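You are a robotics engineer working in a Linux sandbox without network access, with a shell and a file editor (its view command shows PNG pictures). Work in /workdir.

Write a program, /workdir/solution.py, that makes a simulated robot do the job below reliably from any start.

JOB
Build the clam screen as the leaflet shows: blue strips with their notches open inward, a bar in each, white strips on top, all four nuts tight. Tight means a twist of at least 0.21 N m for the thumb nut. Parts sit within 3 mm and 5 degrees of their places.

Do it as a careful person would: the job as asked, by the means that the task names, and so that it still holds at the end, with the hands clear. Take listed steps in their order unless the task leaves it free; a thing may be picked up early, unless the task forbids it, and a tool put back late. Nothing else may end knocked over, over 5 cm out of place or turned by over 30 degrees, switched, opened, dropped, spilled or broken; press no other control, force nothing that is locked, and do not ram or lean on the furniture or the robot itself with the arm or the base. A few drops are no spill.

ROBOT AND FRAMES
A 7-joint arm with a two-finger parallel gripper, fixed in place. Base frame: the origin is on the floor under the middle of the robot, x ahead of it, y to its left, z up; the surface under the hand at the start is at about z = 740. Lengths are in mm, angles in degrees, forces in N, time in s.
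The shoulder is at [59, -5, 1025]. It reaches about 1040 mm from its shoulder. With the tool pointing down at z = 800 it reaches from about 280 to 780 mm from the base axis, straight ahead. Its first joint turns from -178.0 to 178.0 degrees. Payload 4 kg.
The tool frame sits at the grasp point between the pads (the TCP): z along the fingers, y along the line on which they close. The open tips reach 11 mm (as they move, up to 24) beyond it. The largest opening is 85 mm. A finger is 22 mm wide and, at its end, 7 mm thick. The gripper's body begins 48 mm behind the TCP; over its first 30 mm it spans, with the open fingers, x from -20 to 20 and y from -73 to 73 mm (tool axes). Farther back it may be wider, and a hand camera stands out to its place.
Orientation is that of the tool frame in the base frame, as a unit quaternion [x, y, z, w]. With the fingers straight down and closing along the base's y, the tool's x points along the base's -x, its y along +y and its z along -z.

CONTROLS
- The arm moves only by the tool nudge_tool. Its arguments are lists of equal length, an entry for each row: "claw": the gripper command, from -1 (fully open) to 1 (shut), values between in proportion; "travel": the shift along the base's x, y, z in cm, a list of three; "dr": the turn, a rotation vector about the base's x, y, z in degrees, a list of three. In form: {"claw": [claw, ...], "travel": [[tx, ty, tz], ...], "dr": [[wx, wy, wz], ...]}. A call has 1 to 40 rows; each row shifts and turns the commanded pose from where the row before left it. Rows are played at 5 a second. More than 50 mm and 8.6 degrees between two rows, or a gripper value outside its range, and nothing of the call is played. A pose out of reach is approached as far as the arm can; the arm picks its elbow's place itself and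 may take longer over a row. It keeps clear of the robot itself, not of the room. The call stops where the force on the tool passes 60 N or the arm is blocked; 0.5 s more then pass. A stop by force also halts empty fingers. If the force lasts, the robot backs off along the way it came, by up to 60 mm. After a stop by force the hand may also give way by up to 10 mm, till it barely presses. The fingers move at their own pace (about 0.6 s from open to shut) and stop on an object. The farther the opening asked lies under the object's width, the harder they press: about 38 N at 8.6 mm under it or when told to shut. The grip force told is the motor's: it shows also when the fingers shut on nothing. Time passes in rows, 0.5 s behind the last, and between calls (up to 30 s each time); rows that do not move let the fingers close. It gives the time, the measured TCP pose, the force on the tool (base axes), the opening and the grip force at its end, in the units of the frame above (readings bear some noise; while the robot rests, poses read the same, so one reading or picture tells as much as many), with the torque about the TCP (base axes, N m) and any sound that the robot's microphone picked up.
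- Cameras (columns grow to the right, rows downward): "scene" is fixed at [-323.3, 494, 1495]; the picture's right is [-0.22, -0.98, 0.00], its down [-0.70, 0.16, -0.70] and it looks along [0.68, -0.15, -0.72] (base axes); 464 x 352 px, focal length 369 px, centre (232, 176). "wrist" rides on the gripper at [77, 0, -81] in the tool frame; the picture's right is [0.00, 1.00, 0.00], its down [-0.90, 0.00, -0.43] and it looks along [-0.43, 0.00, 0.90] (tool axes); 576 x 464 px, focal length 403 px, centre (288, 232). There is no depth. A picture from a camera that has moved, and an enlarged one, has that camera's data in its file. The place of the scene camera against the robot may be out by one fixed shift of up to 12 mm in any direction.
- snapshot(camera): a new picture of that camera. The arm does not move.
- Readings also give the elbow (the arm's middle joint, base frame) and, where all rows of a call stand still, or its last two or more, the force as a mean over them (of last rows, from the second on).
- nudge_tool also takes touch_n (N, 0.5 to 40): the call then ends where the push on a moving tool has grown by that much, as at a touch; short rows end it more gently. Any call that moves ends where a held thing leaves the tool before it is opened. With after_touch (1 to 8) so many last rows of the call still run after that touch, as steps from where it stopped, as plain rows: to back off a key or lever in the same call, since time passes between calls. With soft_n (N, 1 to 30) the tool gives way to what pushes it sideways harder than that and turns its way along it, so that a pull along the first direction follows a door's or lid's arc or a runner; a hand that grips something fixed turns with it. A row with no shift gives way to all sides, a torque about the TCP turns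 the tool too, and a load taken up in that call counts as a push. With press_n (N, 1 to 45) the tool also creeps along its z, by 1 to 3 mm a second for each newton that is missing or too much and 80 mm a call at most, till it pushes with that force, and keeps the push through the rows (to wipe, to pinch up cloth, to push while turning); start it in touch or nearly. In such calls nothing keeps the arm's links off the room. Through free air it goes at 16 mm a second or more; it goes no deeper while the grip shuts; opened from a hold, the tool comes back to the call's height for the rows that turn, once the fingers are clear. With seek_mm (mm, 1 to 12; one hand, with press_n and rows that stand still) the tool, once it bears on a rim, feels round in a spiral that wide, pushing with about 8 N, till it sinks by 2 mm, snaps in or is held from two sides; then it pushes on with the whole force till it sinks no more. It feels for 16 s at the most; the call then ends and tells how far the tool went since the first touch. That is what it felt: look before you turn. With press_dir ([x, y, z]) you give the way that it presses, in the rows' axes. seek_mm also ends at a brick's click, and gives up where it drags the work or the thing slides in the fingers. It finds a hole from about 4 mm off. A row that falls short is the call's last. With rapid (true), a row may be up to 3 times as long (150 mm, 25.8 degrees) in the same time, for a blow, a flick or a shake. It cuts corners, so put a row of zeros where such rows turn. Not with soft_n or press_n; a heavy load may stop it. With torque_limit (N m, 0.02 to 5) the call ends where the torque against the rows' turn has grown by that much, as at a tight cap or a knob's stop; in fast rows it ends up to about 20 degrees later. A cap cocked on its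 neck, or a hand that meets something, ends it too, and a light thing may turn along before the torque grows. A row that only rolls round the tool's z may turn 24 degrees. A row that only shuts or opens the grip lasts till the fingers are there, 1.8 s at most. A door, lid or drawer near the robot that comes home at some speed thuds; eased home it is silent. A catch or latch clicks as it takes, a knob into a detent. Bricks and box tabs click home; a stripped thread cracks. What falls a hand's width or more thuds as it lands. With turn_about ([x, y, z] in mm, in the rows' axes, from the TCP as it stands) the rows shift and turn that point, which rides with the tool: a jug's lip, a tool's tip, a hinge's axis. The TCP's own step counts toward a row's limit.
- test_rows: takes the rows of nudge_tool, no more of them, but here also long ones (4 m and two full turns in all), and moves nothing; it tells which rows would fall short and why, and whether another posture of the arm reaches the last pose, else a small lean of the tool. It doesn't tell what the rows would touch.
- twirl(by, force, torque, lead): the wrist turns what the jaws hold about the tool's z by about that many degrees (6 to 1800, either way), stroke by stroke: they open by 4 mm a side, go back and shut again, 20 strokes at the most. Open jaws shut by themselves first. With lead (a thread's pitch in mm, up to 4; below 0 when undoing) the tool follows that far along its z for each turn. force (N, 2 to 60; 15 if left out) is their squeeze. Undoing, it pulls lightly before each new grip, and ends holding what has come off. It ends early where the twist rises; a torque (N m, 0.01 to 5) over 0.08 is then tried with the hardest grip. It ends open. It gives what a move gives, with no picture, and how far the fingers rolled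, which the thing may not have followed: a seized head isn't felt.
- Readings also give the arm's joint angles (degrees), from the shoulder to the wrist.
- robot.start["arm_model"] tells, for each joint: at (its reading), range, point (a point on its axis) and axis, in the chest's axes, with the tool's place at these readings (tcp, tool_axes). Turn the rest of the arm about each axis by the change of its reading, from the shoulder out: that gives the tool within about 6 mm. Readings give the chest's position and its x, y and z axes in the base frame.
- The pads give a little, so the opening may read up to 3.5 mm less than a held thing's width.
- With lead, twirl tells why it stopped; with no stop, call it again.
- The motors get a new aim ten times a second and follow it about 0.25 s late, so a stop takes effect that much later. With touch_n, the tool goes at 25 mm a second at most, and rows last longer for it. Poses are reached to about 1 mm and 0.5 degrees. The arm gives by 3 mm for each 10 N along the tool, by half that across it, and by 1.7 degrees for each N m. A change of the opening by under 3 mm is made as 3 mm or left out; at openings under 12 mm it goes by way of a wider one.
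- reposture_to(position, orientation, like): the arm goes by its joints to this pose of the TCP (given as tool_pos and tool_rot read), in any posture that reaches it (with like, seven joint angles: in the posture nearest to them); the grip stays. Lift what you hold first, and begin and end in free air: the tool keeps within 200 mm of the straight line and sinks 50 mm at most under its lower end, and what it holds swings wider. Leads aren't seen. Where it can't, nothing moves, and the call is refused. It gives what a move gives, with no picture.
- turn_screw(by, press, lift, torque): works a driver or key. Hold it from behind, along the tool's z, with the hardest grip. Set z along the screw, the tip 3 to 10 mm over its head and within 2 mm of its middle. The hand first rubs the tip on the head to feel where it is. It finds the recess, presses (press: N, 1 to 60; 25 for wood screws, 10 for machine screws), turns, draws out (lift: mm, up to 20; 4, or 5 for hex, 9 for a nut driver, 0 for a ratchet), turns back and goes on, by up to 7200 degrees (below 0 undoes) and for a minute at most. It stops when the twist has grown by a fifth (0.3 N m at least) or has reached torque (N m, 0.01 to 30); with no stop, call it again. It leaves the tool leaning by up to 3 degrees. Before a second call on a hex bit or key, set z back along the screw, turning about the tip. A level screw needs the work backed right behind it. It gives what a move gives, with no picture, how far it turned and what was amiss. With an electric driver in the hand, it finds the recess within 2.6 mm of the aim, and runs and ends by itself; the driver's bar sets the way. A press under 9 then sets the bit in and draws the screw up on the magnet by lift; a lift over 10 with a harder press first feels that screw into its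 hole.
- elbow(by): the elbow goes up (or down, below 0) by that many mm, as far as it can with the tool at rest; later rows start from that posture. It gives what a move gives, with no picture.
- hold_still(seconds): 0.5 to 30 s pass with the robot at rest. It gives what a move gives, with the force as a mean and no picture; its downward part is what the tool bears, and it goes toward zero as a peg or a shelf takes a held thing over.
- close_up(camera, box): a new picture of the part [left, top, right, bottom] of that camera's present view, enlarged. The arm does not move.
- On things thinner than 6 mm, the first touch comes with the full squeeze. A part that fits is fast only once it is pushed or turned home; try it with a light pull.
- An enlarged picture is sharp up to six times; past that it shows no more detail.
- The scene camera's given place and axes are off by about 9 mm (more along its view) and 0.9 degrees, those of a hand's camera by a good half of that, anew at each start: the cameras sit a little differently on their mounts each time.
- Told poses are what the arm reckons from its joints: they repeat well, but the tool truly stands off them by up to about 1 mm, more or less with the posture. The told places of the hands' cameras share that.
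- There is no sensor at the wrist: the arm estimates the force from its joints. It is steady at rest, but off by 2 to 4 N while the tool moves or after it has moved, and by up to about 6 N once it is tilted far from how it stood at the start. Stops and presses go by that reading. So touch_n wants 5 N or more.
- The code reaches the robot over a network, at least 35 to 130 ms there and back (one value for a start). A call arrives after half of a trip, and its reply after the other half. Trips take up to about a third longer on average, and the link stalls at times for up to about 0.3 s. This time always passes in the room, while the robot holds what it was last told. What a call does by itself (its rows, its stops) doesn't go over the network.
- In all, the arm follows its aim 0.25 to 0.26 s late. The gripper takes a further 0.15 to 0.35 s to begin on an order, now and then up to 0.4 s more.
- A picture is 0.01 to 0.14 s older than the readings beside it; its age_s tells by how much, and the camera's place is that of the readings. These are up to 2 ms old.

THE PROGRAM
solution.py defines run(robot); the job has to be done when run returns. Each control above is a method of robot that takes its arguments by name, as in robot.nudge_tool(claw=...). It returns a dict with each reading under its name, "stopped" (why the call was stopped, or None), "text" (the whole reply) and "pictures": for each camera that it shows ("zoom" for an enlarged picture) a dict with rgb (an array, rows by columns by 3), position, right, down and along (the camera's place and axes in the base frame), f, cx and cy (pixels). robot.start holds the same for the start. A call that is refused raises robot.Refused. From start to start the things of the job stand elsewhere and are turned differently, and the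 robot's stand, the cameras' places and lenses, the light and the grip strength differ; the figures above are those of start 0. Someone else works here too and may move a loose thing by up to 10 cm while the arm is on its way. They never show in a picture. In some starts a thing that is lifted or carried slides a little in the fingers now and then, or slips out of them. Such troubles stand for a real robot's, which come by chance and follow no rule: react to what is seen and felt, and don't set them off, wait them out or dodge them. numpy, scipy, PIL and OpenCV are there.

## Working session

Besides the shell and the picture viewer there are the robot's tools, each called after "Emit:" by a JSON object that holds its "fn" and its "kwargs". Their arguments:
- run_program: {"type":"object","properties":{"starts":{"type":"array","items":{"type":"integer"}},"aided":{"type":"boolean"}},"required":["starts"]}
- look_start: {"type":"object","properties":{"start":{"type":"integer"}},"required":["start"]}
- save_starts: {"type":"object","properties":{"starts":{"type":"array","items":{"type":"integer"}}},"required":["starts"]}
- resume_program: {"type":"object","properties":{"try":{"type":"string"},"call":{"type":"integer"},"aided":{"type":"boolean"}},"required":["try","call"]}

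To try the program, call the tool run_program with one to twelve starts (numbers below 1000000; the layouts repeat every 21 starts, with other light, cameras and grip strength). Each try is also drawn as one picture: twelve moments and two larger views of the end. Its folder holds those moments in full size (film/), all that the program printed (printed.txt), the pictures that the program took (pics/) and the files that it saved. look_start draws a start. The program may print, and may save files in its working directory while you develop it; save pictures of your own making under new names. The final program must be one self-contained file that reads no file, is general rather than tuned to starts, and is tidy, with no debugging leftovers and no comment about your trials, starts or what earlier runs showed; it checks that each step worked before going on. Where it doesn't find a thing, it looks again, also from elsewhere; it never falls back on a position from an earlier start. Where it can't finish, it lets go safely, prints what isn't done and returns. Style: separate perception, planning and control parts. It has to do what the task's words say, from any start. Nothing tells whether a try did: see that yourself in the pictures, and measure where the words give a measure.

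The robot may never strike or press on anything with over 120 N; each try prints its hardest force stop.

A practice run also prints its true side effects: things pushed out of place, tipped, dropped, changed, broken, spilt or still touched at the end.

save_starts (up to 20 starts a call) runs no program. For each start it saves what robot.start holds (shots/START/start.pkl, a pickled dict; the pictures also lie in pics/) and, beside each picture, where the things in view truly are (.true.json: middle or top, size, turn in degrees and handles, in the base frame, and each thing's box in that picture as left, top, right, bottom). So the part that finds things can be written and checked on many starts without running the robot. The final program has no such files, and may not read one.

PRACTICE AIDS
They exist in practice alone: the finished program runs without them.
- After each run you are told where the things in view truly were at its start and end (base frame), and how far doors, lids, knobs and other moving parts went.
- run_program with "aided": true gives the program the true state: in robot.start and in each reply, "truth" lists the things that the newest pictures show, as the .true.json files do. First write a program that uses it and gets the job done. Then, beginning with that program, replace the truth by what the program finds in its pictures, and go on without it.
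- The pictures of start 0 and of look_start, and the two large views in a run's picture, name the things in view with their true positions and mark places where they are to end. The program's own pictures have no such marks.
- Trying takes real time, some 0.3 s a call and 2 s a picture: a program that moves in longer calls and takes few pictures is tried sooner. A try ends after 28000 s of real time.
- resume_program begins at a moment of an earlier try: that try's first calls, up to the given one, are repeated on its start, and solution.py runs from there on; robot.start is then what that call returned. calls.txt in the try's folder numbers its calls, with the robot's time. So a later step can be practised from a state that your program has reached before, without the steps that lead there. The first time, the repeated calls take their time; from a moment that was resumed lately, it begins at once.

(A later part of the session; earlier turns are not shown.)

```bash
cd /workdir && cat src/30_plan.py src/40_arm.py
```

```text
# ------------------------------------------------------------------ planning

TRANSIT = TABLE + 105.0
HOVER = 26.0
OPENINGS = {"blue": (40, 34, 30), "white": (40, 34, 30), "bar": (24, 20), "nut": (44, 38)}
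MARKS = {"blue": (STUD_X, 15.2), "white": (STUD_X, 10.0), "bar": (91.5, 10.0)}
PITCHES = (0, -7, 7, -14, 14, -20, 20)
ROLLS = {"blue": (0, -7, 7), "white": (0, -7, 7), "bar": (0, -8, 8, -15, 15), "nut": (0,)}
SWING = (-30, -20, -10, 0, 15, 25, 35, 45, 55)
ROOM = {"blue": 24.0, "white": 24.0, "bar": 40.0, "nut": 24.0}
ROOM_SLACK = 10.0
TIP_HEIGHT = {"blue": 2.7, "white": 2.5, "bar": -0.7, "nut": 5.5}

SURVEY = ([(azimuth, 560, 1290, 0, 34, 0) for azimuth in (96, 68, 40, 12, -16, -44)]
          + [(azimuth, 455, 1200, 0, 8, 0) for azimuth in (-40, -6, 28, 62, 96)])


def seats():
    """All places to fill, in the frame's axes and in the leaflet's order."""
    rails = [Part(kind, Pose((0, side * STUD_Y, SEAT[kind])), side * (kind == "blue"))
             for kind in ("blue", "white") for side in (1, -1)]
    bars = [Part("bar", Pose.level(x, 0, SEAT["bar"], 90)) for x in NOTCHES]
    nuts = [Part("nut", Pose((x * STUD_X, y * STUD_Y, STUD_TOP - NUT_ENTRY)))
            for x, y in ((1, 1), (-1, -1), (-1, 1), (1, -1))]
    return rails[:2] + bars + rails[2:] + nuts


def beside(seat):
    """Where a held part waits so that one picture shows both it and the frame, in the frame's axes."""
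    inward = -np.sign(seat.pose.p[1]) * np.array([0.0, 1.0, 0.0])
    shift = {"bar": (25, 0), "nut": (-40, 0)}.get(seat.kind, (25, 45))
    return seat.pose.moved(shift[0] * seat.pose.R[:, 0] + shift[1] * inward).at_height(STUD_TOP + 12)


def finger_points(opening):
    inner, tip = opening / 2, fingertip(opening)
    levels = ((tip, 0), (tip, 7), (tip / 2, 10), (0, 0), (-8, 14), (-16, 23), (-25, 32), (-36, 36))
    return np.vstack([lattice((-11, 0, 11), (-inner - y, inner + y), z) for z, y in levels])


HAND_BODY = np.vstack([
    lattice((-20, 20), np.linspace(-73, 73, 7), (-48, -78)),
    lattice((55, 80, 102), (-25, 0, 25), (-68, -112)),
    *[50 * unit(np.arange(0.0, 360.0, 30.0)) - depth * UP for depth in (100, 160, 220, 300)]])


def frame_boxes(frame):
    boxes = end_plates(frame)
    for half in (frame, frame @ Pose.level(heading=180)):
        boxes.append(Box(half, (-FRAME_HALF[0], RAIL_INNER, 0), (*FRAME_HALF, RAIL_TOP)))
        boxes += [Box(half @ Pose((x, STUD_Y, 0)), (-4, -4, 0), (4, 4, STUD_TOP)) for x in (-STUD_X, STUD_X)]
    return boxes


def leaflet_boxes(leaflet):
    board = leaflet @ Pose(R=euler("y", np.degrees(np.arctan2(LEAFLET_DEPTH, LEAFLET_TOP))))
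    return [Box(board, (0, -LEAFLET_HALF, 0), (80, LEAFLET_HALF, np.hypot(LEAFLET_DEPTH, LEAFLET_TOP))),
            Box(leaflet, (0, -LEAFLET_HALF, 0), (LEAFLET_DEPTH + 20, LEAFLET_HALF, 12))]


def swept(frame, goal, margin=0.0):
    """The areas that the frame covers on its way to goal."""
    x, y = np.add(FRAME_HALF, margin)
    return [Box(frame.toward(goal, share), (-x, -y, -50), (x, y, 50)) for share in np.linspace(0, 1, 5)]


ROBOT_BASE = Box(Pose(), (-200, -80, 0), (125, 240, 1100))


@dataclass
class Grasp:
    """How to take a part and where it then goes; sight, pick and hold are the tool in the part's axes."""
    part: Part
    sight: Pose
    pick: Pose
    hold: Pose
    opening: float
    seat: Part


class Reach:
    """What the arm can do, from its link lengths, with the elbow up."""

    def __init__(self, start):
        model = start["arm_model"]
        points = np.array(model["point"] + [model["tcp"]]) + start["chest position"]
        self.shoulder = np.r_[points[0, :2], points[1, 2]]
        self.upper, self.fore, self.hand = np.linalg.norm(points[[3, 5, 7]] - points[[1, 3, 5]], axis=1)
        self.shortfalls = []

    def azimuth(self, point):
        return bearing(point - self.shoulder)

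    def joints(self, tool):
        """The joint angles for a pose, or None if the wrist is too far or too near."""
        wrist = tool((0, 0, -self.hand)) - self.shoulder
        distance, radial = np.linalg.norm(wrist), unit(bearing(wrist))
        if not 280 < distance < self.upper + self.fore - 12:
            return None
        rise = np.arcsin(wrist[2] / distance) + np.arccos(
            (self.upper ** 2 + distance ** 2 - self.fore ** 2) / (2 * self.upper * distance))
        upper, sideways = np.cos(rise) * radial + np.sin(rise) * UP, np.cross(UP, radial)
        forearm = (wrist - self.upper * upper) / self.fore
        x, y, z = tool.R.T
        return np.degrees([np.arctan2(radial[1], radial[0]), np.pi / 2 - rise, 0, np.arccos(upper @ forearm),
                           np.arctan2(z @ sideways, z @ np.cross(sideways, forearm)), np.arccos(z @ forearm),
                           np.arctan2(y @ forearm, x @ forearm)])

    def excess(self, joints):
        """By how many degrees a posture goes beyond what the arm follows reliably."""
        if joints is None:
            return 60.0
        lean, swing, bend = joints[1], abs(joints[4]), joints[5]
        return max(0.0, (10 - lean) / 4, swing - 65, 12 - bend, bend - 108)

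    def effort(self, tool):
        """How awkward a pose is: 0 when easy, more where the arm has fallen short, infinite when out of reach."""
        joints = self.joints(tool)
        if self.excess(joints) > 0:
            return np.inf
        elbow, swing, bend, twist = np.abs(joints[3:])
        strain = (ramp(elbow, 36, 21) + ramp(elbow, 130, 140) + ramp(swing, 30, 65) + ramp(bend, 30, 12)
                  + ramp(twist, 135, 180) + ramp(twist, 110, 150) * ramp(bend, 80, 100))
        failures = sum(np.linalg.norm(tool.p - other.p) < 90 and np.linalg.norm(tool.turn_to(other)) < 25
                       for other in self.shortfalls)
        return float(2 * strain + twist / 200 + 5 * failures)

    def stance(self, tool, twist_near=0.0):
        """(azimuth, radius, height, twist, pitch, roll) of a pose."""
        azimuth = self.azimuth(tool.p)
        heading, pitch, roll = hand_angles(tool)
        twist = twist_near + wrap(heading - azimuth - twist_near)
        return np.array([azimuth, span(tool.p, self.shoulder), tool.p[2], twist, pitch, roll])

    def pose(self, stance):
        azimuth, radius, height, twist, pitch, roll = stance
        return hand_pose(self.shoulder + radius * unit(azimuth), azimuth + twist, pitch, roll).at_height(height)


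class Planner:
    """Chooses viewpoints, grasps, routes and resting places that are in reach and clear."""

    def __init__(self, scene, eye, reach):
        self.scene, self.eye, self.reach = scene, eye, reach
        self.failed_picks = []

    def obstacles(self, but=None):
        scene, boxes = self.scene, [ROBOT_BASE]
        if scene.leaflet:
            boxes += leaflet_boxes(scene.leaflet)
        if scene.frame:
            boxes += frame_boxes(scene.frame) + [part.box for part in scene.covers]
        return boxes + [part.box for part in scene.loose if part is not but]

    def clearance(self, tools, opening, held=None, but=None, boxes=None):
        own = np.vstack([HAND_BODY, finger_points(opening)] + ([held.outline(count=21)] if held else []))
        points = np.vstack([tool(own) for tool in tools])
        return min(box.distance(points) for box in boxes or self.obstacles(but))

    # routes

    def route(self, start, wrist_angle, goal, opening, held):
        """Poses from start to goal: up to carrying height, round the robot, and down."""
        a = self.reach.stance(start, wrist_angle)
        b = self.reach.stance(goal, a[3])
        if abs(b[3]) > 185:
            b = self.reach.stance(goal)
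        first, last = (np.r_[s[:2], max(s[2], TRANSIT), s[3:]] for s in (a, b))
        wanted = min(12.0, self.clearance([self.reach.pose(s) for s in (first, last)], opening, held) - 1)
        best = None
        for via in self._detours(first, last, held):
            poses = self._through([first, *via, last])
            merit = min(wanted, self.clearance(poses, opening, held))
            merit -= 5 * max(self.reach.excess(self.reach.joints(pose)) for pose in poses[1:] or poses)
            if best is None or merit > best[0]:
                best = merit, via
            if merit >= wanted:
                break
        return self._through([a, first, *best[1], last, b])[1:]

    @staticmethod
    def _detours(first, last, held):
        yield []
        for height, radius in ((0, 520), (0, 450), (0, 380), (0, 600), (TABLE + 200, 480), (TABLE + 330, 520)):
            out, back = (np.r_[s[0], radius, max(s[2], height), s[3], s[4:] * bool(held)] for s in (first, last))
            yield [out, back]
            yield [out, np.r_[out[:3], back[3:]], back]
            yield [out, np.r_[back[:3], out[3:]], back]

    def _through(self, stances):
        poses = [self.reach.pose(stances[0])]
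        for a, b in zip(stances, stances[1:]):
            azimuth, radius, height, twist, pitch, roll = b - a
            length = np.linalg.norm((np.radians(azimuth) * max(a[1], b[1]), radius, height))
            count = int(np.ceil(max(length / 42, np.hypot(azimuth + twist, np.hypot(pitch, roll)) / 7.5) - 1e-3))
            poses += [self.reach.pose(a + (b - a) * k / count) for k in range(1, count + 1)]
        return poses

    # viewpoints

    def viewpoint(self, points, distance, heading, slants=(), held=None):
        """A pose that shows these points, or else their middle part, with little turning from heading.

        It looks down from above, or aslant along one of the level directions in slants.
        """
        middle = (points.min(0) + points.max(0)) / 2
        for share in (1.0, 0.85, 0.7, 0.5):
            options = self._viewpoints(middle, share * (points - middle), distance, heading, slants)
            for cost, tool in sorted(options, key=lambda option: option[0]):
                if cost < np.inf and self.clearance([tool], FULL_OPENING, held) > 20:
                    return tool
        raise Trouble("there is no place to look from")

    def _viewpoints(self, middle, offsets, distance, heading, slants):
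        asides = (0, -0.4, 0.4) if slants else (0,)
        for turn, pitch, aside in itertools.product(range(-180, 180, 20), range(-25, 46, 10), asides):
            hand = hand_pose((0, 0, 0), heading + turn, pitch)
            camera = hand @ self.eye.mount
            ray = camera.R @ (aside, -0.19, 1) / np.linalg.norm((aside, 0.19, 1))
            slant = min((4 * abs(ray @ way - 0.42) for way in slants), default=np.hypot(*ray[:2]))
            for farther in (1.0, 1.2, 1.45):
                tool = hand.moved(middle - farther * distance * ray - camera.p)
                local = (tool @ self.eye.mount).inverse(middle + offsets)
                right, down = (local[:, :2] / local[:, 2:]).T
                if np.abs(right).max() < 0.62 and -0.52 < down.min() and down.max() < 0.15:
                    yield self.reach.effort(tool) + 3 * slant + 2 * farther + abs(turn) / 250, tool
                    break

    def calibration_poses(self):
        """Poses that show the frame's nearest corners from close by, with the hand turned different ways."""
        corners = self.scene.frame(lattice((-STUD_X + 20, STUD_X - 20), (-STUD_Y + 15, STUD_Y - 15), RAIL_TOP))
        corner = min(corners, key=lambda point: abs(span(point, self.reach.shoulder) - 470))
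        poses = []
        for twist, distance, pitch in ((0, 220, 15), (-100, 190, 10), (-100, 135, 0), (100, 135, 0), (100, 190, 10)):
            hand = hand_pose((0, 0, 0), self.reach.azimuth(corner) + twist, pitch)
            camera = hand @ self.eye.mount
            tool = hand.moved(corner - distance * camera.R @ (0, -0.15, 0.99) - camera.p)
            tool = tool.at_height(max(tool.p[2], TRANSIT))
            if self.reach.effort(tool) < np.inf and self.clearance([tool], FULL_OPENING) > 15:
                poses.append(tool)
        return poses

    def upright(self, point, heading):
        """The easier of the two upright tool poses at this point that lie along heading."""
        return min((hand_pose(point, heading + turn) for turn in (0, 180)), key=self.reach.effort)

    # grasps

    def easiest(self, parts, seat):
        try:
            return self.grasp(parts, seat)[0]
        except Trouble:
            return min(parts, key=lambda part: abs(span(part.pose.p, self.reach.shoulder) - 500))

    def tool_on(self, part, pitch, roll, opening):
        """The tool in a part's axes: the tips low on it, and its hole or end in the camera's sight."""
        hand = hand_pose((0, 0, 0), 0, pitch, roll)
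        tip = hand((0, 0, fingertip(SIZE[part.kind][1])))
        lowest = hand(finger_points(opening))[:, 2].min()
        floor = 1.5 - (RACK_LIFT if part.pose.p[2] > TABLE + 1 and part.kind == "bar" else 0)
        z = max(TIP_HEIGHT[part.kind] - tip[2] - (part.kind == "nut") * 0.15 * abs(pitch), floor - lowest)
        pad = hand((0, 0, (z - SIZE[part.kind][2] * 0.6) / -hand.R[2, 2]))
        if part.kind == "nut":
            return hand.moved((-pad[0], -pad[1], z))
        farthest = 26.0 if part.kind == "bar" else 95.0
        x = min(self.sighting(part, hand.at_height(z)).p[0], farthest - pad[0])
        return hand.moved((x, -pad[1], z))

    def sighting(self, part, tool):
        """The tool shifted along a part until the part's hole or end is well inside the picture."""
        if part.kind not in MARKS:
            return tool
        mark_x, mark_z = MARKS[part.kind]
        camera = tool @ self.eye.mount
        ray = camera.R @ (0, -0.42, 1)
        return tool.moved((mark_x - camera.p[0] - ray[0] * (camera.p[2] - mark_z) / -ray[2], 0, 0))

    def grasp(self, parts, seat=None):
        """The easiest way to take one of these parts such that it can then go to this seat."""
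        kind, options = parts[0].kind, []
        turns = range(0, 360, 30) if kind == "nut" else (0, 180)
        for pitch in PITCHES:
            hold = self.tool_on(parts[0], pitch, 0, OPENINGS[kind][0])
            ways = [(self._seat_effort(way, hold), way) for way in map(seat.turned, turns)] if seat else [(0, None)]
            for part, turn, roll in itertools.product(parts, turns, ROLLS[kind]):
                turned = part.turned(turn)
                cost, way = min((item for item in ways if not (seat and turned.wall) or item[1].wall == turned.wall),
                                key=lambda item: item[0])
                if cost < np.inf:
                    tool = turned.pose @ self.tool_on(part, pitch, roll, OPENINGS[kind][0])
                    cost += (abs(pitch) / 7) ** 1.5 / 2 + abs(roll) / (10 if kind == "bar" else 2.5)
                    cost += max(self.reach.effort(tool), self.reach.effort(tool.at_height(TRANSIT)))
                    cost += 4 * (1 - part.score) + self._doubt(tool)
                    options.append((cost, part, turned, pitch, roll, way))
        options = sorted((option for option in options if option[0] < np.inf), key=lambda option: option[0])
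        for margin in (3.0, 1.0):
            for _, part, turned, pitch, roll, way in options[:120]:
                for opening in OPENINGS[kind]:
                    pick = self.tool_on(part, pitch, roll, opening)
                    sight = self.sighting(part, pick.moved(HOVER * UP))
                    tools = [turned.pose @ tool for tool in (pick, pick.moved(8 * UP), pick.moved(HOVER * UP), sight)]
                    if self.clearance(tools, opening, but=part) > margin:
                        return part, Grasp(turned, sight, pick, self.tool_on(part, pitch, 0, opening), opening, way)
        raise Trouble(f"found no way to take the {kind}")

    def rough_grasp(self, part):
        """The tool pose and opening for taking a strip or bar that lies anyhow."""
        kind, options = part.kind, []
        for pitch, roll, opening in itertools.product(PITCHES, ROLLS[kind], OPENINGS[kind]):
            hold = self.tool_on(part, pitch, roll, opening)
            for turn, shift in itertools.product((0, 180), np.linspace(-0.24, 0.24, 9) * SIZE[kind][0]):
                tool = part.turned(turn).pose @ hold.moved((shift - hold.p[0], 0, 0))
                options.append((abs(pitch) / 10 + abs(roll) / 5 + abs(shift) / 40, tool, opening))
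        return self._roomiest(options)

    def righting_grasp(self, nut):
        """The tool pose and opening for taking a fallen nut, and the pitch to swing to before letting it go.

        The swing leaves the nut to drop upright, or from upside down onto its rim. Where there is no room
        for that, the nut is only carried off as it lies.
        """
        tilt, middle, options = nut.pose.tilt, nut.pose((0, 0, np.mean(WHEEL[1:]))), []
        floor = max(TABLE, nut.pose(nut_outline())[:, 2].min() - 5)
        for turn, first in itertools.product(range(0, 360, 15), SWING):
            heading = bearing(nut.pose.R[:, 2]) + turn
            hand = hand_pose((0, 0, 0), heading, first)
            tool = hand.moved(middle - hand((0, 0, fingertip(2 * WHEEL[0]) - 9)))
            tool = tool.moved(max(0, floor + 1.5 - tool(finger_points(2 * WHEEL[0]))[:, 2].min()) * UP)
            skew = 8 * abs(hand.R[:, 1] @ nut.pose.R[:, 2])
            for last in SWING:
                left = (hand_pose((0, 0, 0), heading, last) @ hand.inverse @ nut.pose).tilt
                gains = left < 25 or left < tilt - 72
                if gains or last == first:
                    cost = skew + (left / 10 if gains else 10 + tilt / 20) + (abs(first) + abs(last)) / 40
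                    options += [(cost, tool, opening, last) for opening in (44, 38, 33)]
        return self._roomiest(options)

    def _roomiest(self, options):
        """The best of (cost, tool, opening, ...) once effort and lack of room count too; without its cost."""
        rated = [(cost + max(self.reach.effort(tool), self.reach.effort(tool.at_height(TRANSIT)))
                  + self._doubt(tool) - opening / 10, tool, opening, *rest) for cost, tool, opening, *rest in options]
        best, least = None, np.inf
        for cost, tool, opening, *rest in sorted(rated, key=lambda option: option[0]):
            if cost >= least:
                break
            cost += 2 * max(0, 4 - self.clearance([tool.moved(rise * UP) for rise in (0, 8, HOVER)], opening))
            if cost < least:
                best, least = (tool, opening, *rest), cost
        if best is None:
            raise Trouble("can't reach the fallen part")
        return best

    def _doubt(self, tool):
        """Extra cost of a pick for each that failed at the same place, more so if it was turned the same."""
        return sum(1 + (np.linalg.norm(tool.turn_to(failed)) < 5)
                   for failed in self.failed_picks if span(tool.p, failed.p) < 18)

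    def _seat_effort(self, seat, hold):
        frame = self.scene.frame
        tools = [frame @ seat.pose @ hold, frame @ beside(seat) @ hold]
        if self.clearance(tools, OPENINGS[seat.kind][0], boxes=leaflet_boxes(self.scene.leaflet)) < 8:
            return np.inf
        return max(self.reach.effort(tool) for tool in tools + [tools[0].at_height(TRANSIT)])

    # moving the frame, and things out of its way

    def workable(self, frame, spare=0.0):
        """Whether the upright hand can turn right round over each stud."""
        for stud in frame(lattice((-STUD_X, STUD_X), (-STUD_Y, STUD_Y), SEAT["nut"] + 28)):
            outward = unit(self.reach.azimuth(stud))
            for shift in (spare * outward + 30 * UP, -spare * outward):
                if np.isinf(self.reach.effort(hand_pose(stud + shift, bearing(outward)))):
                    return False
            sweep = stud + 106 * unit(np.arange(0.0, 360.0, 10.0)) + 68 * UP
            if leaflet_boxes(self.scene.leaflet)[0].distance(sweep) < 8 + spare:
                return False
        return True

    def frame_move(self):
        """The workable place that the frame can be drawn to most easily, with only nuts in the way."""
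        frame, best, least = self.scene.frame, None, np.inf
        steps = lattice(np.arange(-200, 201, 8), np.arange(-200, 201, 8), np.arange(-27, 28, 3))
        lengths = np.linalg.norm(steps * (1, 1, 2.5), axis=1)
        for k in np.argsort(lengths):
            if lengths[k] > least:
                break
            goal = Pose.level(*(frame.p[:2] + steps[k, :2]), TABLE, frame.heading + steps[k, 2])
            corners = goal(lattice(*[(-half, half) for half in FRAME_HALF], 0))
            if self.scene.inset(corners).min() > 5 and self.workable(goal, 8.0):
                cost = lengths[k] + sum(4 * lack if lack <= ROOM_SLACK else 40 if part.kind == "nut" else np.inf
                                        for part, lack in self._crowding(goal))
                if cost < least:
                    best, least = goal, cost
        if best is None:
            raise Trouble("found no place for the frame within reach")
        return best

    def _crowding(self, goal):
        """Each loose part, with how much of the room beside it the frame would take on its way to goal."""
        areas = swept(self.scene.frame, goal)
        for part in self.scene.loose:
            gaps = [area.distance(part.outline()) for area in areas]
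            yield part, max(0.0, min(gaps[0], ROOM[part.kind]) - min(gaps))

    def in_the_way(self, goal):
        return [part for part, lack in self._crowding(goal) if lack > ROOM_SLACK]

    def frame_hold(self, goal):
        """The tool, in the frame's axes, for drawing the frame to goal, and the width that it grips.

        A bare frame is taken by a rail, one with parts on it by an end plate.
        """
        if self.scene.fitted:
            width, middle = FRAME_HALF[0] - PLATE_INNER, (FRAME_HALF[0] + PLATE_INNER) / 2
            holds = [hand_pose((x, 0, 40), heading) for x in (-middle, middle) for heading in (90, 270)]
        else:
            width = FRAME_HALF[1] - RAIL_INNER
            holds = [hand_pose((x, y, 30), heading)
                     for x, y, heading in itertools.product((0, -40, 40, -80, 80), (-STUD_Y, STUD_Y), (0, 180))]
        frame, options = self.scene.frame, []
        for hold in holds:
            if self.clearance([frame @ hold], width + 16) > 3:
                effort = max(self.reach.effort((place @ hold).at_height(TRANSIT)) for place in (frame, goal))
                options.append((effort + abs(hold.p[0]) / 40, hold))
        cost, hold = min(options, key=lambda option: option[0], default=(np.inf, None))
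        if np.isinf(cost):
            raise Trouble("can't reach the frame")
        return hold, width

    def free_spot(self, held, frame):
        """A place on bare table for the held part, off the frame's way to this place; None if there is none."""
        boxes = self.obstacles() + swept(self.scene.frame, frame, 6.0)
        options = []
        for spot, twist in itertools.product(self.scene.bare.data, range(-135, 181, 45)):
            if not 330 < span(spot, self.reach.shoulder) < 770:
                continue
            place = Pose.level(*spot, TABLE, self.reach.azimuth(np.r_[spot, 0]) + twist)
            outline, tool = held.at(place).outline(), place @ held.pose.inverse
            inset = self.scene.inset(outline).min()
            if inset > 8 and self.scene.is_bare(held.at(place).outline(8, 21)):
                room = min(box.distance(outline) for box in boxes)
                if room > 12:
                    cost = 1.5 * (self.reach.effort(tool.at_height(TRANSIT)) + self.reach.effort(tool))
                    cost += span(place.p, frame.p) / 300 - min(room, 45) / 8 - min(inset, 35) / 8
                    options.append((cost, place, tool))
        for cost, place, tool in sorted(options, key=lambda option: option[0]):
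            if cost < np.inf and self.clearance([tool], OPENINGS[held.kind][0]) > 8:
                return place
        return None


# ------------------------------------------------------------------- control

class Arm:
    """Plays poses on the robot, and keeps track of the pose that it is commanded to."""

    TOUCH = 8.0

    def __init__(self, robot):
        self.robot = robot
        self.opening, self.holding = FULL_OPENING, False
        self._read(robot.start)

    def _read(self, reply, aim=None):
        self.pose = Pose(reply["tool_pos"], Rotation.from_quat(reply["tool_rot"]).as_matrix())
        self.width, self.joints = reply["width"], reply["joint angles"]
        self.aim = self.pose if aim is None or reply["stopped"] else aim
        return reply

    def _play(self, poses, openings=None, **options):
        """Runs through the poses, a row each; returns why it was stopped, if it was."""
        openings = openings or [self.opening] * len(poses)
        self.holding &= openings[-1] == 0
        for k in range(0, len(poses), 40):
            path, self.opening = [self.aim] + poses[k:k + 40], openings[k:k + 40][-1]
            stopped = self._read(self.robot.nudge_tool(
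                claw=[1 - 2 * opening / FULL_OPENING for opening in openings[k:k + 40]],
                travel=[((b.p - a.p) / 10).tolist() for a, b in zip(path, path[1:])],
                dr=[a.turn_to(b).tolist() for a, b in zip(path, path[1:])], **options), path[-1])["stopped"]
            if (self.holding and self.width < 5) or "left the tool" in (stopped or ""):
                self.holding = False
                raise Slip("the part slipped out of the fingers")
            if stopped:
                return stopped
        return None

    @staticmethod
    def _line(start, goal, pace):
        count = max(np.linalg.norm(goal.p - start.p) / pace, np.linalg.norm(start.turn_to(goal)) / 7.5, 1)
        return [start.toward(goal, share) for share in np.linspace(0, 1, int(np.ceil(count)) + 1)[1:]]

    def follow(self, poses, opening=None):
        """Moves through free air and comes to rest; a new opening is taken at carrying height."""
        poses = self._line(self.aim, poses[0], 45) + poses[1:] + poses[-1:] * 2
        high = np.maximum.accumulate([pose.p[2] > TRANSIT - 2 for pose in poses])
        stopped = self._play(poses, [opening if up and opening is not None else self.opening for up in high])
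        miss, turn = np.linalg.norm(self.pose.p - self.aim.p), np.linalg.norm(self.aim.turn_to(self.pose))
        self.aim = self.aim.toward(self.pose, 1.0 if miss > 2 or turn > 0.6 else 0.3)
        if stopped:
            raise Trouble(f"the arm was stopped: {stopped}")
        if miss > 12 or turn > 5:
            raise Shortfall("the arm fell short of its goal")

    def move(self, goal, pace=40.0):
        self.follow(self._line(self.aim, goal, pace))

    def rise(self, height, pace=25.0):
        self.move(self.aim.moved(height * UP), pace)

    def settle(self, goal, mark=(0, 0, 0)):
        """Brings this point of the tool exactly to goal; always from above, because of the joints' friction."""
        above = goal.moved(8 * UP)
        for _ in range(5):
            self.follow(self._line(self.aim, above, 40) + self._line(above, goal, 4))
            if span(self.pose(mark), goal(mark)) < 0.55 and np.abs(self.pose.turn_to(goal)).max() < 0.2:
                return

    def feel(self, *goals, pace=4.0, force=TOUCH):
        """Moves gently through these poses; returns whether a touch ended the move."""
        poses = [pose for a, b in zip((self.aim,) + goals, goals) for pose in self._line(a, b, pace)]
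        return bool(self._play(poses, touch_n=force))

    def lower_to(self, height, pace=4.0, force=TOUCH):
        return self.feel(self.aim.at_height(height), pace=pace, force=force)

    def seek(self, radius):
        """Presses down and feels round for a hole."""
        self._play([self.aim] * 4, press_n=9, seek_mm=radius, press_dir=[0, 0, -1])
        self.aim = self.pose

    def circle(self):
        """Moves in widening rounds, bearing down so slightly that the thing below isn't dragged along."""
        low = self.aim.moved(-1.2 * UP)
        rounds = np.linspace(0.7, 3.0, 36)[:, None] * unit(36.0 * np.arange(36))
        self._play([low.moved(shift) for shift in rounds] + [low] * 3)

    def sway(self, reach):
        """Presses down lightly while the hand goes to and fro by this level vector."""
        shares = np.r_[0, 0:3, 3, 3:-3:-1, -3, -3:1, 0] / 3
        self._play([self.aim.moved(share * reach) for share in shares], press_n=8, press_dir=[0, 0, -1])
        self.aim = self.pose

    def grip(self, opening):
        """Opens or shuts the fingers; returns their width."""
        self._play([self.aim], [opening])
        self.holding = opening == 0 and self.width > 5
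        return self.width

    def straighten(self, joints):
        """Takes this posture again if the elbow has wandered aside and the robot finds a way."""
        if abs(self.joints[2]) > 35 or self.joints[5] < 0:
            with contextlib.suppress(self.robot.Refused):
                self._read(self.robot.reposture_to(position=self.aim.p.tolist(), like=joints.tolist(),
                                                   orientation=Rotation.from_matrix(self.aim.R).as_quat().tolist()))

    def twirl(self, torque):
        """Screws a nut on for some strokes; returns the turn and whether the torque was reached."""
        reply = self._read(self.robot.twirl(by=1800, lead=THREAD, torque=torque))
        self.opening = self.width
        return abs(reply["fingers rolled"]), "torque asked for" in (reply["stopped"] or "")
```

```bash
cd /workdir && cat src/50_build.py
```

```text
# ------------------------------------------------------------------- the job

GRIP_WIDTH = {"blue": 22.0, "white": 22.0, "bar": 10.0, "nut": 26.5}
NUT_TORQUE, NUT_TORQUE_LEAST = 0.4, 0.28


class Builder:
    """Carries out the leaflet's steps and checks each of them."""

    def __init__(self, robot):
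        self.arm = Arm(robot)
        self.eye = Eye(robot, self.arm)
        self.scene = Scene()
        self.reach = Reach(robot.start)
        self.planner = Planner(self.scene, self.eye, self.reach)
        self.todo = seats()
        self.site = None      # where the frame was found to be within reach
        self.held = None      # the part in the fingers, in the tool's axes
        self.origin = None    # where it lay on the table
        self.seat = None      # its seat, turned the way that it goes in
        self.lost = None      # a part that has fallen, about where it should be
        self.placed = False   # whether a part has been left on the seat that is next to do

    def build(self):
        self.get_bearings()
        while self.todo:
            self.retry(self.fit, 12)
            self.scene.fitted.append(self.todo.pop(0))
            self.placed = False

    def retry(self, step, times):
        for attempt in range(times):
            try:
                return step(attempt)
            except Trouble as trouble:
                self.recover(trouble)
                if attempt == times - 1:
                    raise

    def recover(self, trouble):
        """Takes note of a lost part, and lets go of anything that was caught by mistake."""
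        if isinstance(trouble, Slip) and self.held:
            part, self.held = self.held.within(self.arm.pose), None
            self.placed = part.kind == self.todo[0].kind and span(part.pose.p, self.scene.frame(self.todo[0].pose.p)) < 10
            if not self.placed:
                self.lost = part.at(Pose.level(*part.pose.p[:2], TABLE, part.pose.heading))
        if not self.held and self.arm.pose.p[2] < TRANSIT - 3 and self.arm.opening == 0:
            self.arm.grip(self.arm.width + 12)

    # looking

    def travel(self, goal, opening=None):
        arm = self.arm
        route = self.planner.route(arm.aim, arm.joints[6], goal, max(arm.width, opening or 0), self.held)
        try:
            arm.follow(route, opening)
        except Shortfall:
            self.reach.shortfalls.append(goal)
            raise

    def look_from(self, tool):
        with contextlib.suppress(Shortfall):
            self.travel(tool, None if self.held else FULL_OPENING)
        if not self.held and self.arm.pose.p[2] > TRANSIT + 60:
            self.arm.straighten(self.reach.joints(tool))
        return self.eye.look()

    def look_at(self, points, distance, slants=()):
        return self.look_from(self.planner.viewpoint(points, distance, self.arm.pose.heading, slants, self.held))

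    def survey(self, shift=0.0):
        return [self.look_from(self.reach.pose(np.add(stance, (-shift, -shift, 0, 0, 0, 0)))) for stance in SURVEY]

    def get_bearings(self):
        """Finds everything, and learns from the frame how the camera sits on the hand."""
        views = []
        for shift in (0, 14, 7):
            views += self.survey(shift)
            self.eye.tie_to_arm(views)
            if self.scene.note_fixtures(views):
                break
        else:
            raise Trouble("can't find the frame and the leaflet")
        self.retry(lambda _: self.calibrate(), 4)
        frame = self.scene.frame
        self.scene.note_fixtures(views)
        self.scene.frame = frame
        for view in views:
            self.scene.note_parts(view)

    def calibrate(self):
        views = [self.spot_frame()]
        for tool in self.planner.calibration_poses():
            views.append(self.look_from(tool))
            self.scene.frame = self.eye.calibrate(views, self.scene.frame, (14, 8, 4, 2, 1) if len(views) < 4 else (4, 2, 1))
        self.eye.tie_to_arm(views)

    def spot_frame(self):
        """Looks at the whole frame, following it if it has been moved."""
        for distance in (330, 420, 480):
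            known = self.scene.frame
            view = self.look_at(known(lattice(*[(-half, half) for half in FRAME_HALF], RAIL_TOP)), distance)
            view = view.without([self.held.within(view.tool)] if self.held else [])
            for _, pose in Chart(view, self.scene.inset).find("frame")[:1]:
                self.scene.frame = Pose.level(*pose.p[:2], TABLE, known.heading + wrap(pose.heading - known.heading, 180))
                if span(pose.p, known.p) < 30:
                    return view
        raise Trouble("can't find the frame")

    def find_frame(self):
        view = self.spot_frame()
        self.scene.frame = Gauge(view).frame(self.scene.frame, self.scene.covers, 4.0)
        return view

    # the frame

    def frame_in_reach(self):
        """Whether all work on the frame can be done where it is; once that is so, a slight shift doesn't count."""
        frame, site = self.scene.frame, self.site
        if site and span(frame.p, site.p) < 8 and abs(site.turn_to(frame)[2]) < 2:
            return True
        self.site = frame if self.planner.workable(frame) else None
        return self.site is not None

    def bring_frame_in_reach(self):
        for _ in range(10):
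            if self.frame_in_reach():
                return
            self.clear_or_draw()
        raise DeadEnd("can't bring the frame within reach")

    def clear_or_draw(self):
        """Takes one nut out of the frame's way or, if none is, draws the frame nearer."""
        goal = self.planner.frame_move()
        blocking = self.planner.in_the_way(goal)
        if blocking and not self.held:
            nuts = [nut for nut in self.look_for(blocking[0]) if span(nut.pose.p, blocking[0].pose.p) < 25]
            if not nuts:
                return
            self.pick(nuts, None)
        if self.held:
            self.scene.loose.append(self.set_down(goal))
            return
        self.scene.note_parts(self.find_frame())
        if self.planner.in_the_way(goal):
            return
        hold, width = self.planner.frame_hold(goal)
        tool = self.scene.frame @ hold
        self.travel(tool.moved(40 * UP), width + 16)
        if self.arm.lower_to(tool.p[2]) or abs(self.arm.grip(0) - width) > 4:
            raise Trouble("didn't get hold of the frame")
        self.arm.move(goal @ hold, pace=8)
        self.scene.frame = goal
        self.arm.grip(width + 16)
        self.find_frame()

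    # taking parts

    def look_for(self, part):
        """Looks at the place of a loose part; returns the parts of its kind that are seen whole there."""
        view = self.look_at(part.outline(12), 300)
        self.scene.forget(part)
        seen = [other for other in self.scene.note_parts(view) if other.kind == part.kind]
        if part.kind == "blue":
            for other in seen:
                other.wall = Gauge(view).wall_side(other.pose)
        return seen

    def find(self, seat):
        """Parts for this seat, freshly seen; if none is where it was, the table is searched."""
        for shift in (None, 5, 14, 9):
            for view in self.survey(shift) if shift else ():
                self.scene.note_parts(view)
            for _ in range(COUNT[seat.kind] + 2):
                known = self.scene.of_kind(seat.kind)
                if known and (seen := self.look_for(self.planner.easiest(known, seat))):
                    return seen
        raise DeadEnd(f"can't find a loose {seat.kind} part")

    def pick(self, parts, seat):
        """Takes the easiest of these parts, in a way that suits the seat."""
        source, grasp = self.planner.grasp(parts, seat)
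        try:
            self.held = self.close_on(grasp)
        except Trouble:
            self.planner.failed_picks.append(grasp.part.pose @ grasp.pick)
            raise
        self.seat = grasp.seat
        if source in self.scene.loose:
            self.origin = (self.arm.pose @ self.held.pose).at_height(source.pose.p[2])
        self.scene.forget(source)
        self.arm.rise(24, pace=8)

    def close_on(self, grasp):
        """Measures the part from close by and shuts the fingers on it; returns it in the tool's axes."""
        part, arm = grasp.part, self.arm
        self.travel(part.pose @ grasp.sight, grasp.opening)
        for _ in range(3):
            measured = Gauge(self.eye.look()).part(part, held=False)
            part = part.at(Pose.level(*measured.p[:2], part.pose.p[2], measured.heading))
            sight = part.pose @ grasp.sight
            if span(sight.p, arm.aim.p) < 4 and abs(arm.aim.turn_to(sight)[2]) < 2:
                break
            arm.move(sight)
        tool = part.pose @ grasp.pick
        arm.feel(tool.moved((HOVER - 4) * UP), tool, pace=6)
        rest = arm.pose.p[2] - tool.p[2]
        if rest > 3 and grasp.pick(finger_points(grasp.opening))[:, 2].min() + rest > 3.5:
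            raise Trouble(f"the fingers met something beside the {part.kind} part")
        if rest > 2:
            arm.move(arm.aim.at_height(arm.pose.p[2]))
        if not -3.5 < arm.grip(0) - GRIP_WIDTH[part.kind] < 2.5:
            raise Trouble(f"missed the {part.kind} part")
        return part.at(grasp.hold.moved(rest * UP).inverse)

    def gauge_held(self, view):
        measured = Gauge(view).part(self.held.within(view.tool), held=True)
        self.held = self.held.at(view.tool.inverse @ measured)

    def let_go(self, opening):
        self.arm.grip(opening)
        self.held = None

    def set_down(self, frame):
        """Puts the held part on a free spot, off the frame's way to this place, or else back where it lay."""
        place = self.planner.free_spot(self.held, frame) or Pose.level(*self.origin.p, self.origin.heading)
        tool = place @ self.held.pose.inverse
        self.travel(tool.moved(HOVER * UP))
        self.arm.lower_to(tool.p[2] - 2, pace=3)
        part = self.held.at(place)
        self.let_go(OPENINGS[part.kind][0 if part.kind == "nut" else -1])
        return part

    # fallen parts

    def retrieve(self):
        """Finds where the lost part has landed, and moves it till it lies the right way up and in the open."""
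        for _ in range(6):
            sightings = self.sight_lost()
            if not sightings:
                break
            view, seen = sightings[0]
            part = nut_lie([view for view, _ in sightings], seen) if seen.kind == "nut" else triangulate(sightings)
            if flat := self.scene.lying_flat(view, part):
                self.scene.loose.append(flat)
                break
            if part.kind == "nut":
                self.grab_to_right(part, *self.planner.righting_grasp(part))
            else:
                self.grab(part, *self.planner.rough_grasp(part))
            self.lost = self.set_down(self.scene.frame)
        self.lost = None

    def sight_lost(self):
        """Views of the lost part from above and from its sides, each with the part as seen; none if it isn't near."""
        view = self.look_at(self.lost.outline(80), 340)
        first = self.scene.stranger_in(view, self.lost, 170)
        if first is None:
            return []
        self.lost, sightings = first, [(view, first)]
        for side in (0, 120, 240) if first.kind == "nut" else (90, 270):
            view = self.look_at(first.outline(20), 240, [unit(first.pose.heading + side)])
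            if part := self.scene.stranger_in(view, first, 36):
                sightings.append((view, part))
        if np.ptp([first.pose.inverse(view.camera.p)[1] for view, _ in sightings]) < 60:
            raise Trouble(f"can't make out how the fallen {first.kind} part lies")
        return sightings

    def grab(self, part, tool, opening):
        """Takes hold of a part whose pose is only roughly known; returns the tool's pose at that moment."""
        self.planner.failed_picks.append(tool)
        self.travel(tool.moved(HOVER * UP), opening)
        self.arm.lower_to(tool.p[2] - 1, pace=3)
        if not 6 < self.arm.grip(0) < GRIP_WIDTH[part.kind] + 4:
            raise Trouble(f"missed the fallen {part.kind} part")
        tool = self.arm.pose
        self.held = part.within(tool.inverse)
        self.arm.rise(30, pace=8)
        return tool

    def grab_to_right(self, nut, tool, opening, pitch):
        """Takes a fallen nut, and notes it as if it were held level when the hand has this pitch."""
        tool = self.grab(nut, tool, opening)
        swung = hand_pose(tool.p, hand_angles(tool)[0], pitch)
        points = (swung @ self.held.pose)(nut_outline())
        lowest = min(points[:, 2].min(), swung(finger_points(self.arm.width))[:, 2].min() - 2)
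        self.held = nut.at(swung.inverse @ Pose.level(*points.mean(0)[:2], lowest, swung.heading))

    # fitting parts

    def fit(self, attempt):
        """Fills the next seat. Further attempts look for the frame anew, and some take a fresh grip."""
        seat = self.todo[0]
        if attempt:
            self.find_frame()
        if self.held and (attempt % 3 == 2 or self.lost or not self.frame_in_reach()):
            self.lost = self.set_down(self.scene.frame)
        if self.lost:
            self.retrieve()
        self.bring_frame_in_reach()
        insert, finish = {"bar": (self.seat_bar, self.check_bar), "nut": (self.seat_nut, self.tighten)}.get(
            seat.kind, (self.seat_strip, self.check_strip))
        if not self.placed:
            if not self.held:
                self.pick(self.find(seat), seat)
            self.line_up()
            insert()
            self.placed = True
        finish(seat)

    def tool_for(self, place):
        """The tool's pose that puts the held part at this place in the frame's axes."""
        return self.scene.frame @ place @ self.held.pose.inverse

    def line_up(self):
        """Measures the held part and the frame in one picture."""
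        self.travel(self.tool_for(beside(self.seat)))
        view = self.eye.look()
        self.gauge_held(view)
        self.scene.frame = Gauge(view).frame(self.scene.frame, self.scene.covers + [self.held.within(view.tool)])

    def hover(self, height):
        """Holds the part exactly over its seat, with its underside this far above the table."""
        mark = self.held.pose((STUD_X if self.held.kind in ("blue", "white") else 0, 0, 0))
        self.arm.settle(self.tool_for(self.seat.pose.at_height(height)), mark)

    def underside(self):
        """How high the held part is above the table."""
        return (self.arm.pose @ self.held.pose).p[2] - TABLE

    def lower_held(self, height, pace=4.0, force=Arm.TOUCH):
        self.arm.lower_to(self.arm.pose.p[2] + height - self.underside(), pace, force)

    def work_down(self, height):
        """Lowers the held strip, circling where a hole catches; returns whether both got down to this height."""
        holes = lattice((-STUD_X, STUD_X), 0, 0)
        for attempt in range(5):
            if attempt:
                self.arm.circle()
            self.lower_held(min(height, self.underside() - 1), pace=2, force=7)
            view = self.eye.look()
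            self.gauge_held(view)
            if self.held.within(view.tool).pose(holes)[:, 2].max() < TABLE + height + 3:
                return True
        return False

    def work_home(self):
        """Works the held strip over the studs' shoulders; if one end stays up, lifts it level again.

        A hole that rests on a shoulder only tips the strip in the fingers, too slightly to be felt or seen.
        """
        home = SEAT[self.seat.kind]
        self.work_down(STUD_SHOULDER - 5.5)
        self.arm.circle()
        self.lower_held(home - 1, force=10)
        if self.underside() < home + 4:
            return True
        self.gauge_held(self.eye.look())
        self.arm.move(self.tool_for(self.seat.pose.at_height(STUD_SHOULDER + 3)), pace=4)
        self.gauge_held(self.eye.look())
        return False

    def seat_strip(self):
        self.hover(STUD_TOP + 4)
        if not self.work_down(STUD_TOP - 8):
            raise Trouble("the strip didn't pass over both studs")
        if not any(self.work_home() for _ in range(3)):
            raise Trouble("the strip catches on a stud's shoulder")
        if self.seat.kind == "blue":
            outward = self.scene.frame.R[:, 1] * np.sign(self.seat.pose.p[1])
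            self.arm.feel(self.arm.aim.moved(1.2 * outward), pace=0.6)
        self.let_go(36)

    def seat_bar(self):
        self.hover(SEAT["bar"] + 14)
        self.lower_held(SEAT["bar"] - 3, pace=3)
        if self.underside() > SEAT["bar"] + 2.2:
            self.arm.sway(3 * self.scene.frame.R[:, 1])
        if self.underside() > SEAT["bar"] + 3:
            raise Trouble("the bar didn't drop into its notches")
        self.let_go(22)

    def seat_nut(self):
        self.hover(STUD_TOP + 4)
        entered = STUD_TOP - NUT_ENTRY + 2.5
        self.lower_held(STUD_TOP - NUT_ENTRY - 3, pace=2)
        if self.underside() > entered:
            self.arm.seek(3)
        place = (self.arm.pose @ self.held.pose).p
        if self.underside() > entered or span(place, self.scene.frame(self.seat.pose.p)) > 5:
            raise Trouble("the nut didn't find the stud")
        self.let_go(44)

    # checking and finishing parts

    def missing(self, seat):
        """Notes that the seat is empty after all, and that its part may lie nearby."""
        self.placed, self.lost = False, seat.within(self.scene.frame)
        return Trouble(f"the {seat.kind} part isn't on its seat")

    def take_off(self, part, seat):
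        self.pick([part], seat)
        self.placed = False

    def inspect(self, seat, distance, slanted):
        """Looks at a seat; returns a gauge for the picture, and the part as it should lie."""
        part = seat.within(self.scene.frame)
        view = self.look_at(part.outline(8), distance, [side * part.pose.R[:, 1] for side in (-1, 1) if slanted])
        self.scene.frame = Gauge(view).frame(self.scene.frame, self.scene.covers + [part])
        return Gauge(view), seat.within(self.scene.frame)

    def check_strip(self, seat):
        """Sees that the strip lies flat, and makes sure by touch if the picture leaves a doubt."""
        gauge, strip = self.inspect(seat, 240, slanted=True)
        lift = gauge.strip_lift(strip)
        if lift is None:
            raise self.missing(seat)
        if lift > 2 and not any(self.press_home(strip, way) for way in (90, 0, 45, 135)):
            self.take_off(strip, seat)
            raise Trouble(f"the {seat.kind} strip binds on the studs")

    def press_home(self, strip, way):
        """Presses on a strip's ends and rubs those that hang on a stud; returns whether both were down."""
        down = True
        for x in (22 - STUD_X, STUD_X - 22):
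            if self.touch_top(strip.pose((x, 0, SIZE[strip.kind][2])), strip.pose.heading, 14) > 4:
                self.arm.sway(2.5 * unit(strip.pose.heading + way))
                down = False
        return down

    def check_bar(self, seat):
        gauge, bar = self.inspect(seat, 200, slanted=False)
        wall = gauge.wall_beyond(bar)
        if wall is None:
            raise self.missing(seat)
        if wall < 1.8:
            self.take_off(bar, seat)
            raise Trouble("the bar rests on a wall")

    def touch_top(self, point, heading, force=Arm.TOUCH):
        """Presses the shut fingers down onto a point; returns how far above it they stop."""
        tool = self.planner.upright(point + fingertip(0) * UP, heading)
        self.travel(tool.at_height(TRANSIT), 0)
        self.arm.lower_to(tool.p[2] - 5, force=force)
        return self.arm.pose.p[2] - tool.p[2]

    def tighten(self, seat):
        nut = seat.within(self.scene.frame)
        nut = nut.at(Pose.level(*nut.pose.p, self.arm.pose.heading))
        grip = self.planner.tool_on(nut, 0, 0, 44)
        self.travel((nut.pose @ grip).at_height(TRANSIT), 44)
        try:
            tool = Gauge(self.eye.look()).part(nut, held=False) @ grip
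        except Trouble:
            raise self.missing(seat) from None
        self.arm.settle(tool.moved(16 * UP))
        self.arm.lower_to(tool.p[2])
        if self.arm.pose.p[2] > tool.p[2] + 3:
            raise Trouble("the fingers met something beside the nut")
        way = seat.pose.p[2] - SEAT["nut"]
        if self.screw_down(way) < way - 1.5:
            top = np.r_[tool.p[:2], TABLE + SEAT["nut"] + SIZE["nut"][2]]
            if self.touch_top(top, self.arm.pose.heading) > 3.3:
                raise Trouble("the nut has stuck before reaching the strip")

    def screw_down(self, way):
        """Turns the nut till it is tight; returns how far along the thread the fingers have turned.

        Beyond the nut's whole way they can only be slipping, and the lesser torque will do.
        """
        gone = 0.0
        for _ in range(6):
            turn, tight = self.arm.twirl(NUT_TORQUE if gone < way + 0.6 else NUT_TORQUE_LEAST)
            gone += turn / 360 * THREAD
            if tight:
                return gone
        raise Trouble("the nut doesn't get tight")

    def withdraw(self):
        if self.held:
            self.set_down(self.scene.frame)
        self.travel(self.reach.pose((self.reach.azimuth(self.arm.pose.p), 470, TABLE + 330, 0, 0, 0)))


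def run(robot):
    builder = Builder(robot)
    try:
        builder.build()
    except (Trouble, DeadEnd, robot.Refused) as trouble:
        missing = ", ".join(seat.kind for seat in builder.todo)
        print(f"Not finished: {trouble}. Still to fit: {missing}.")
    try:
        builder.withdraw()
    except (Trouble, robot.Refused) as trouble:
        print(f"Could not withdraw the hand: {trouble}.")
```

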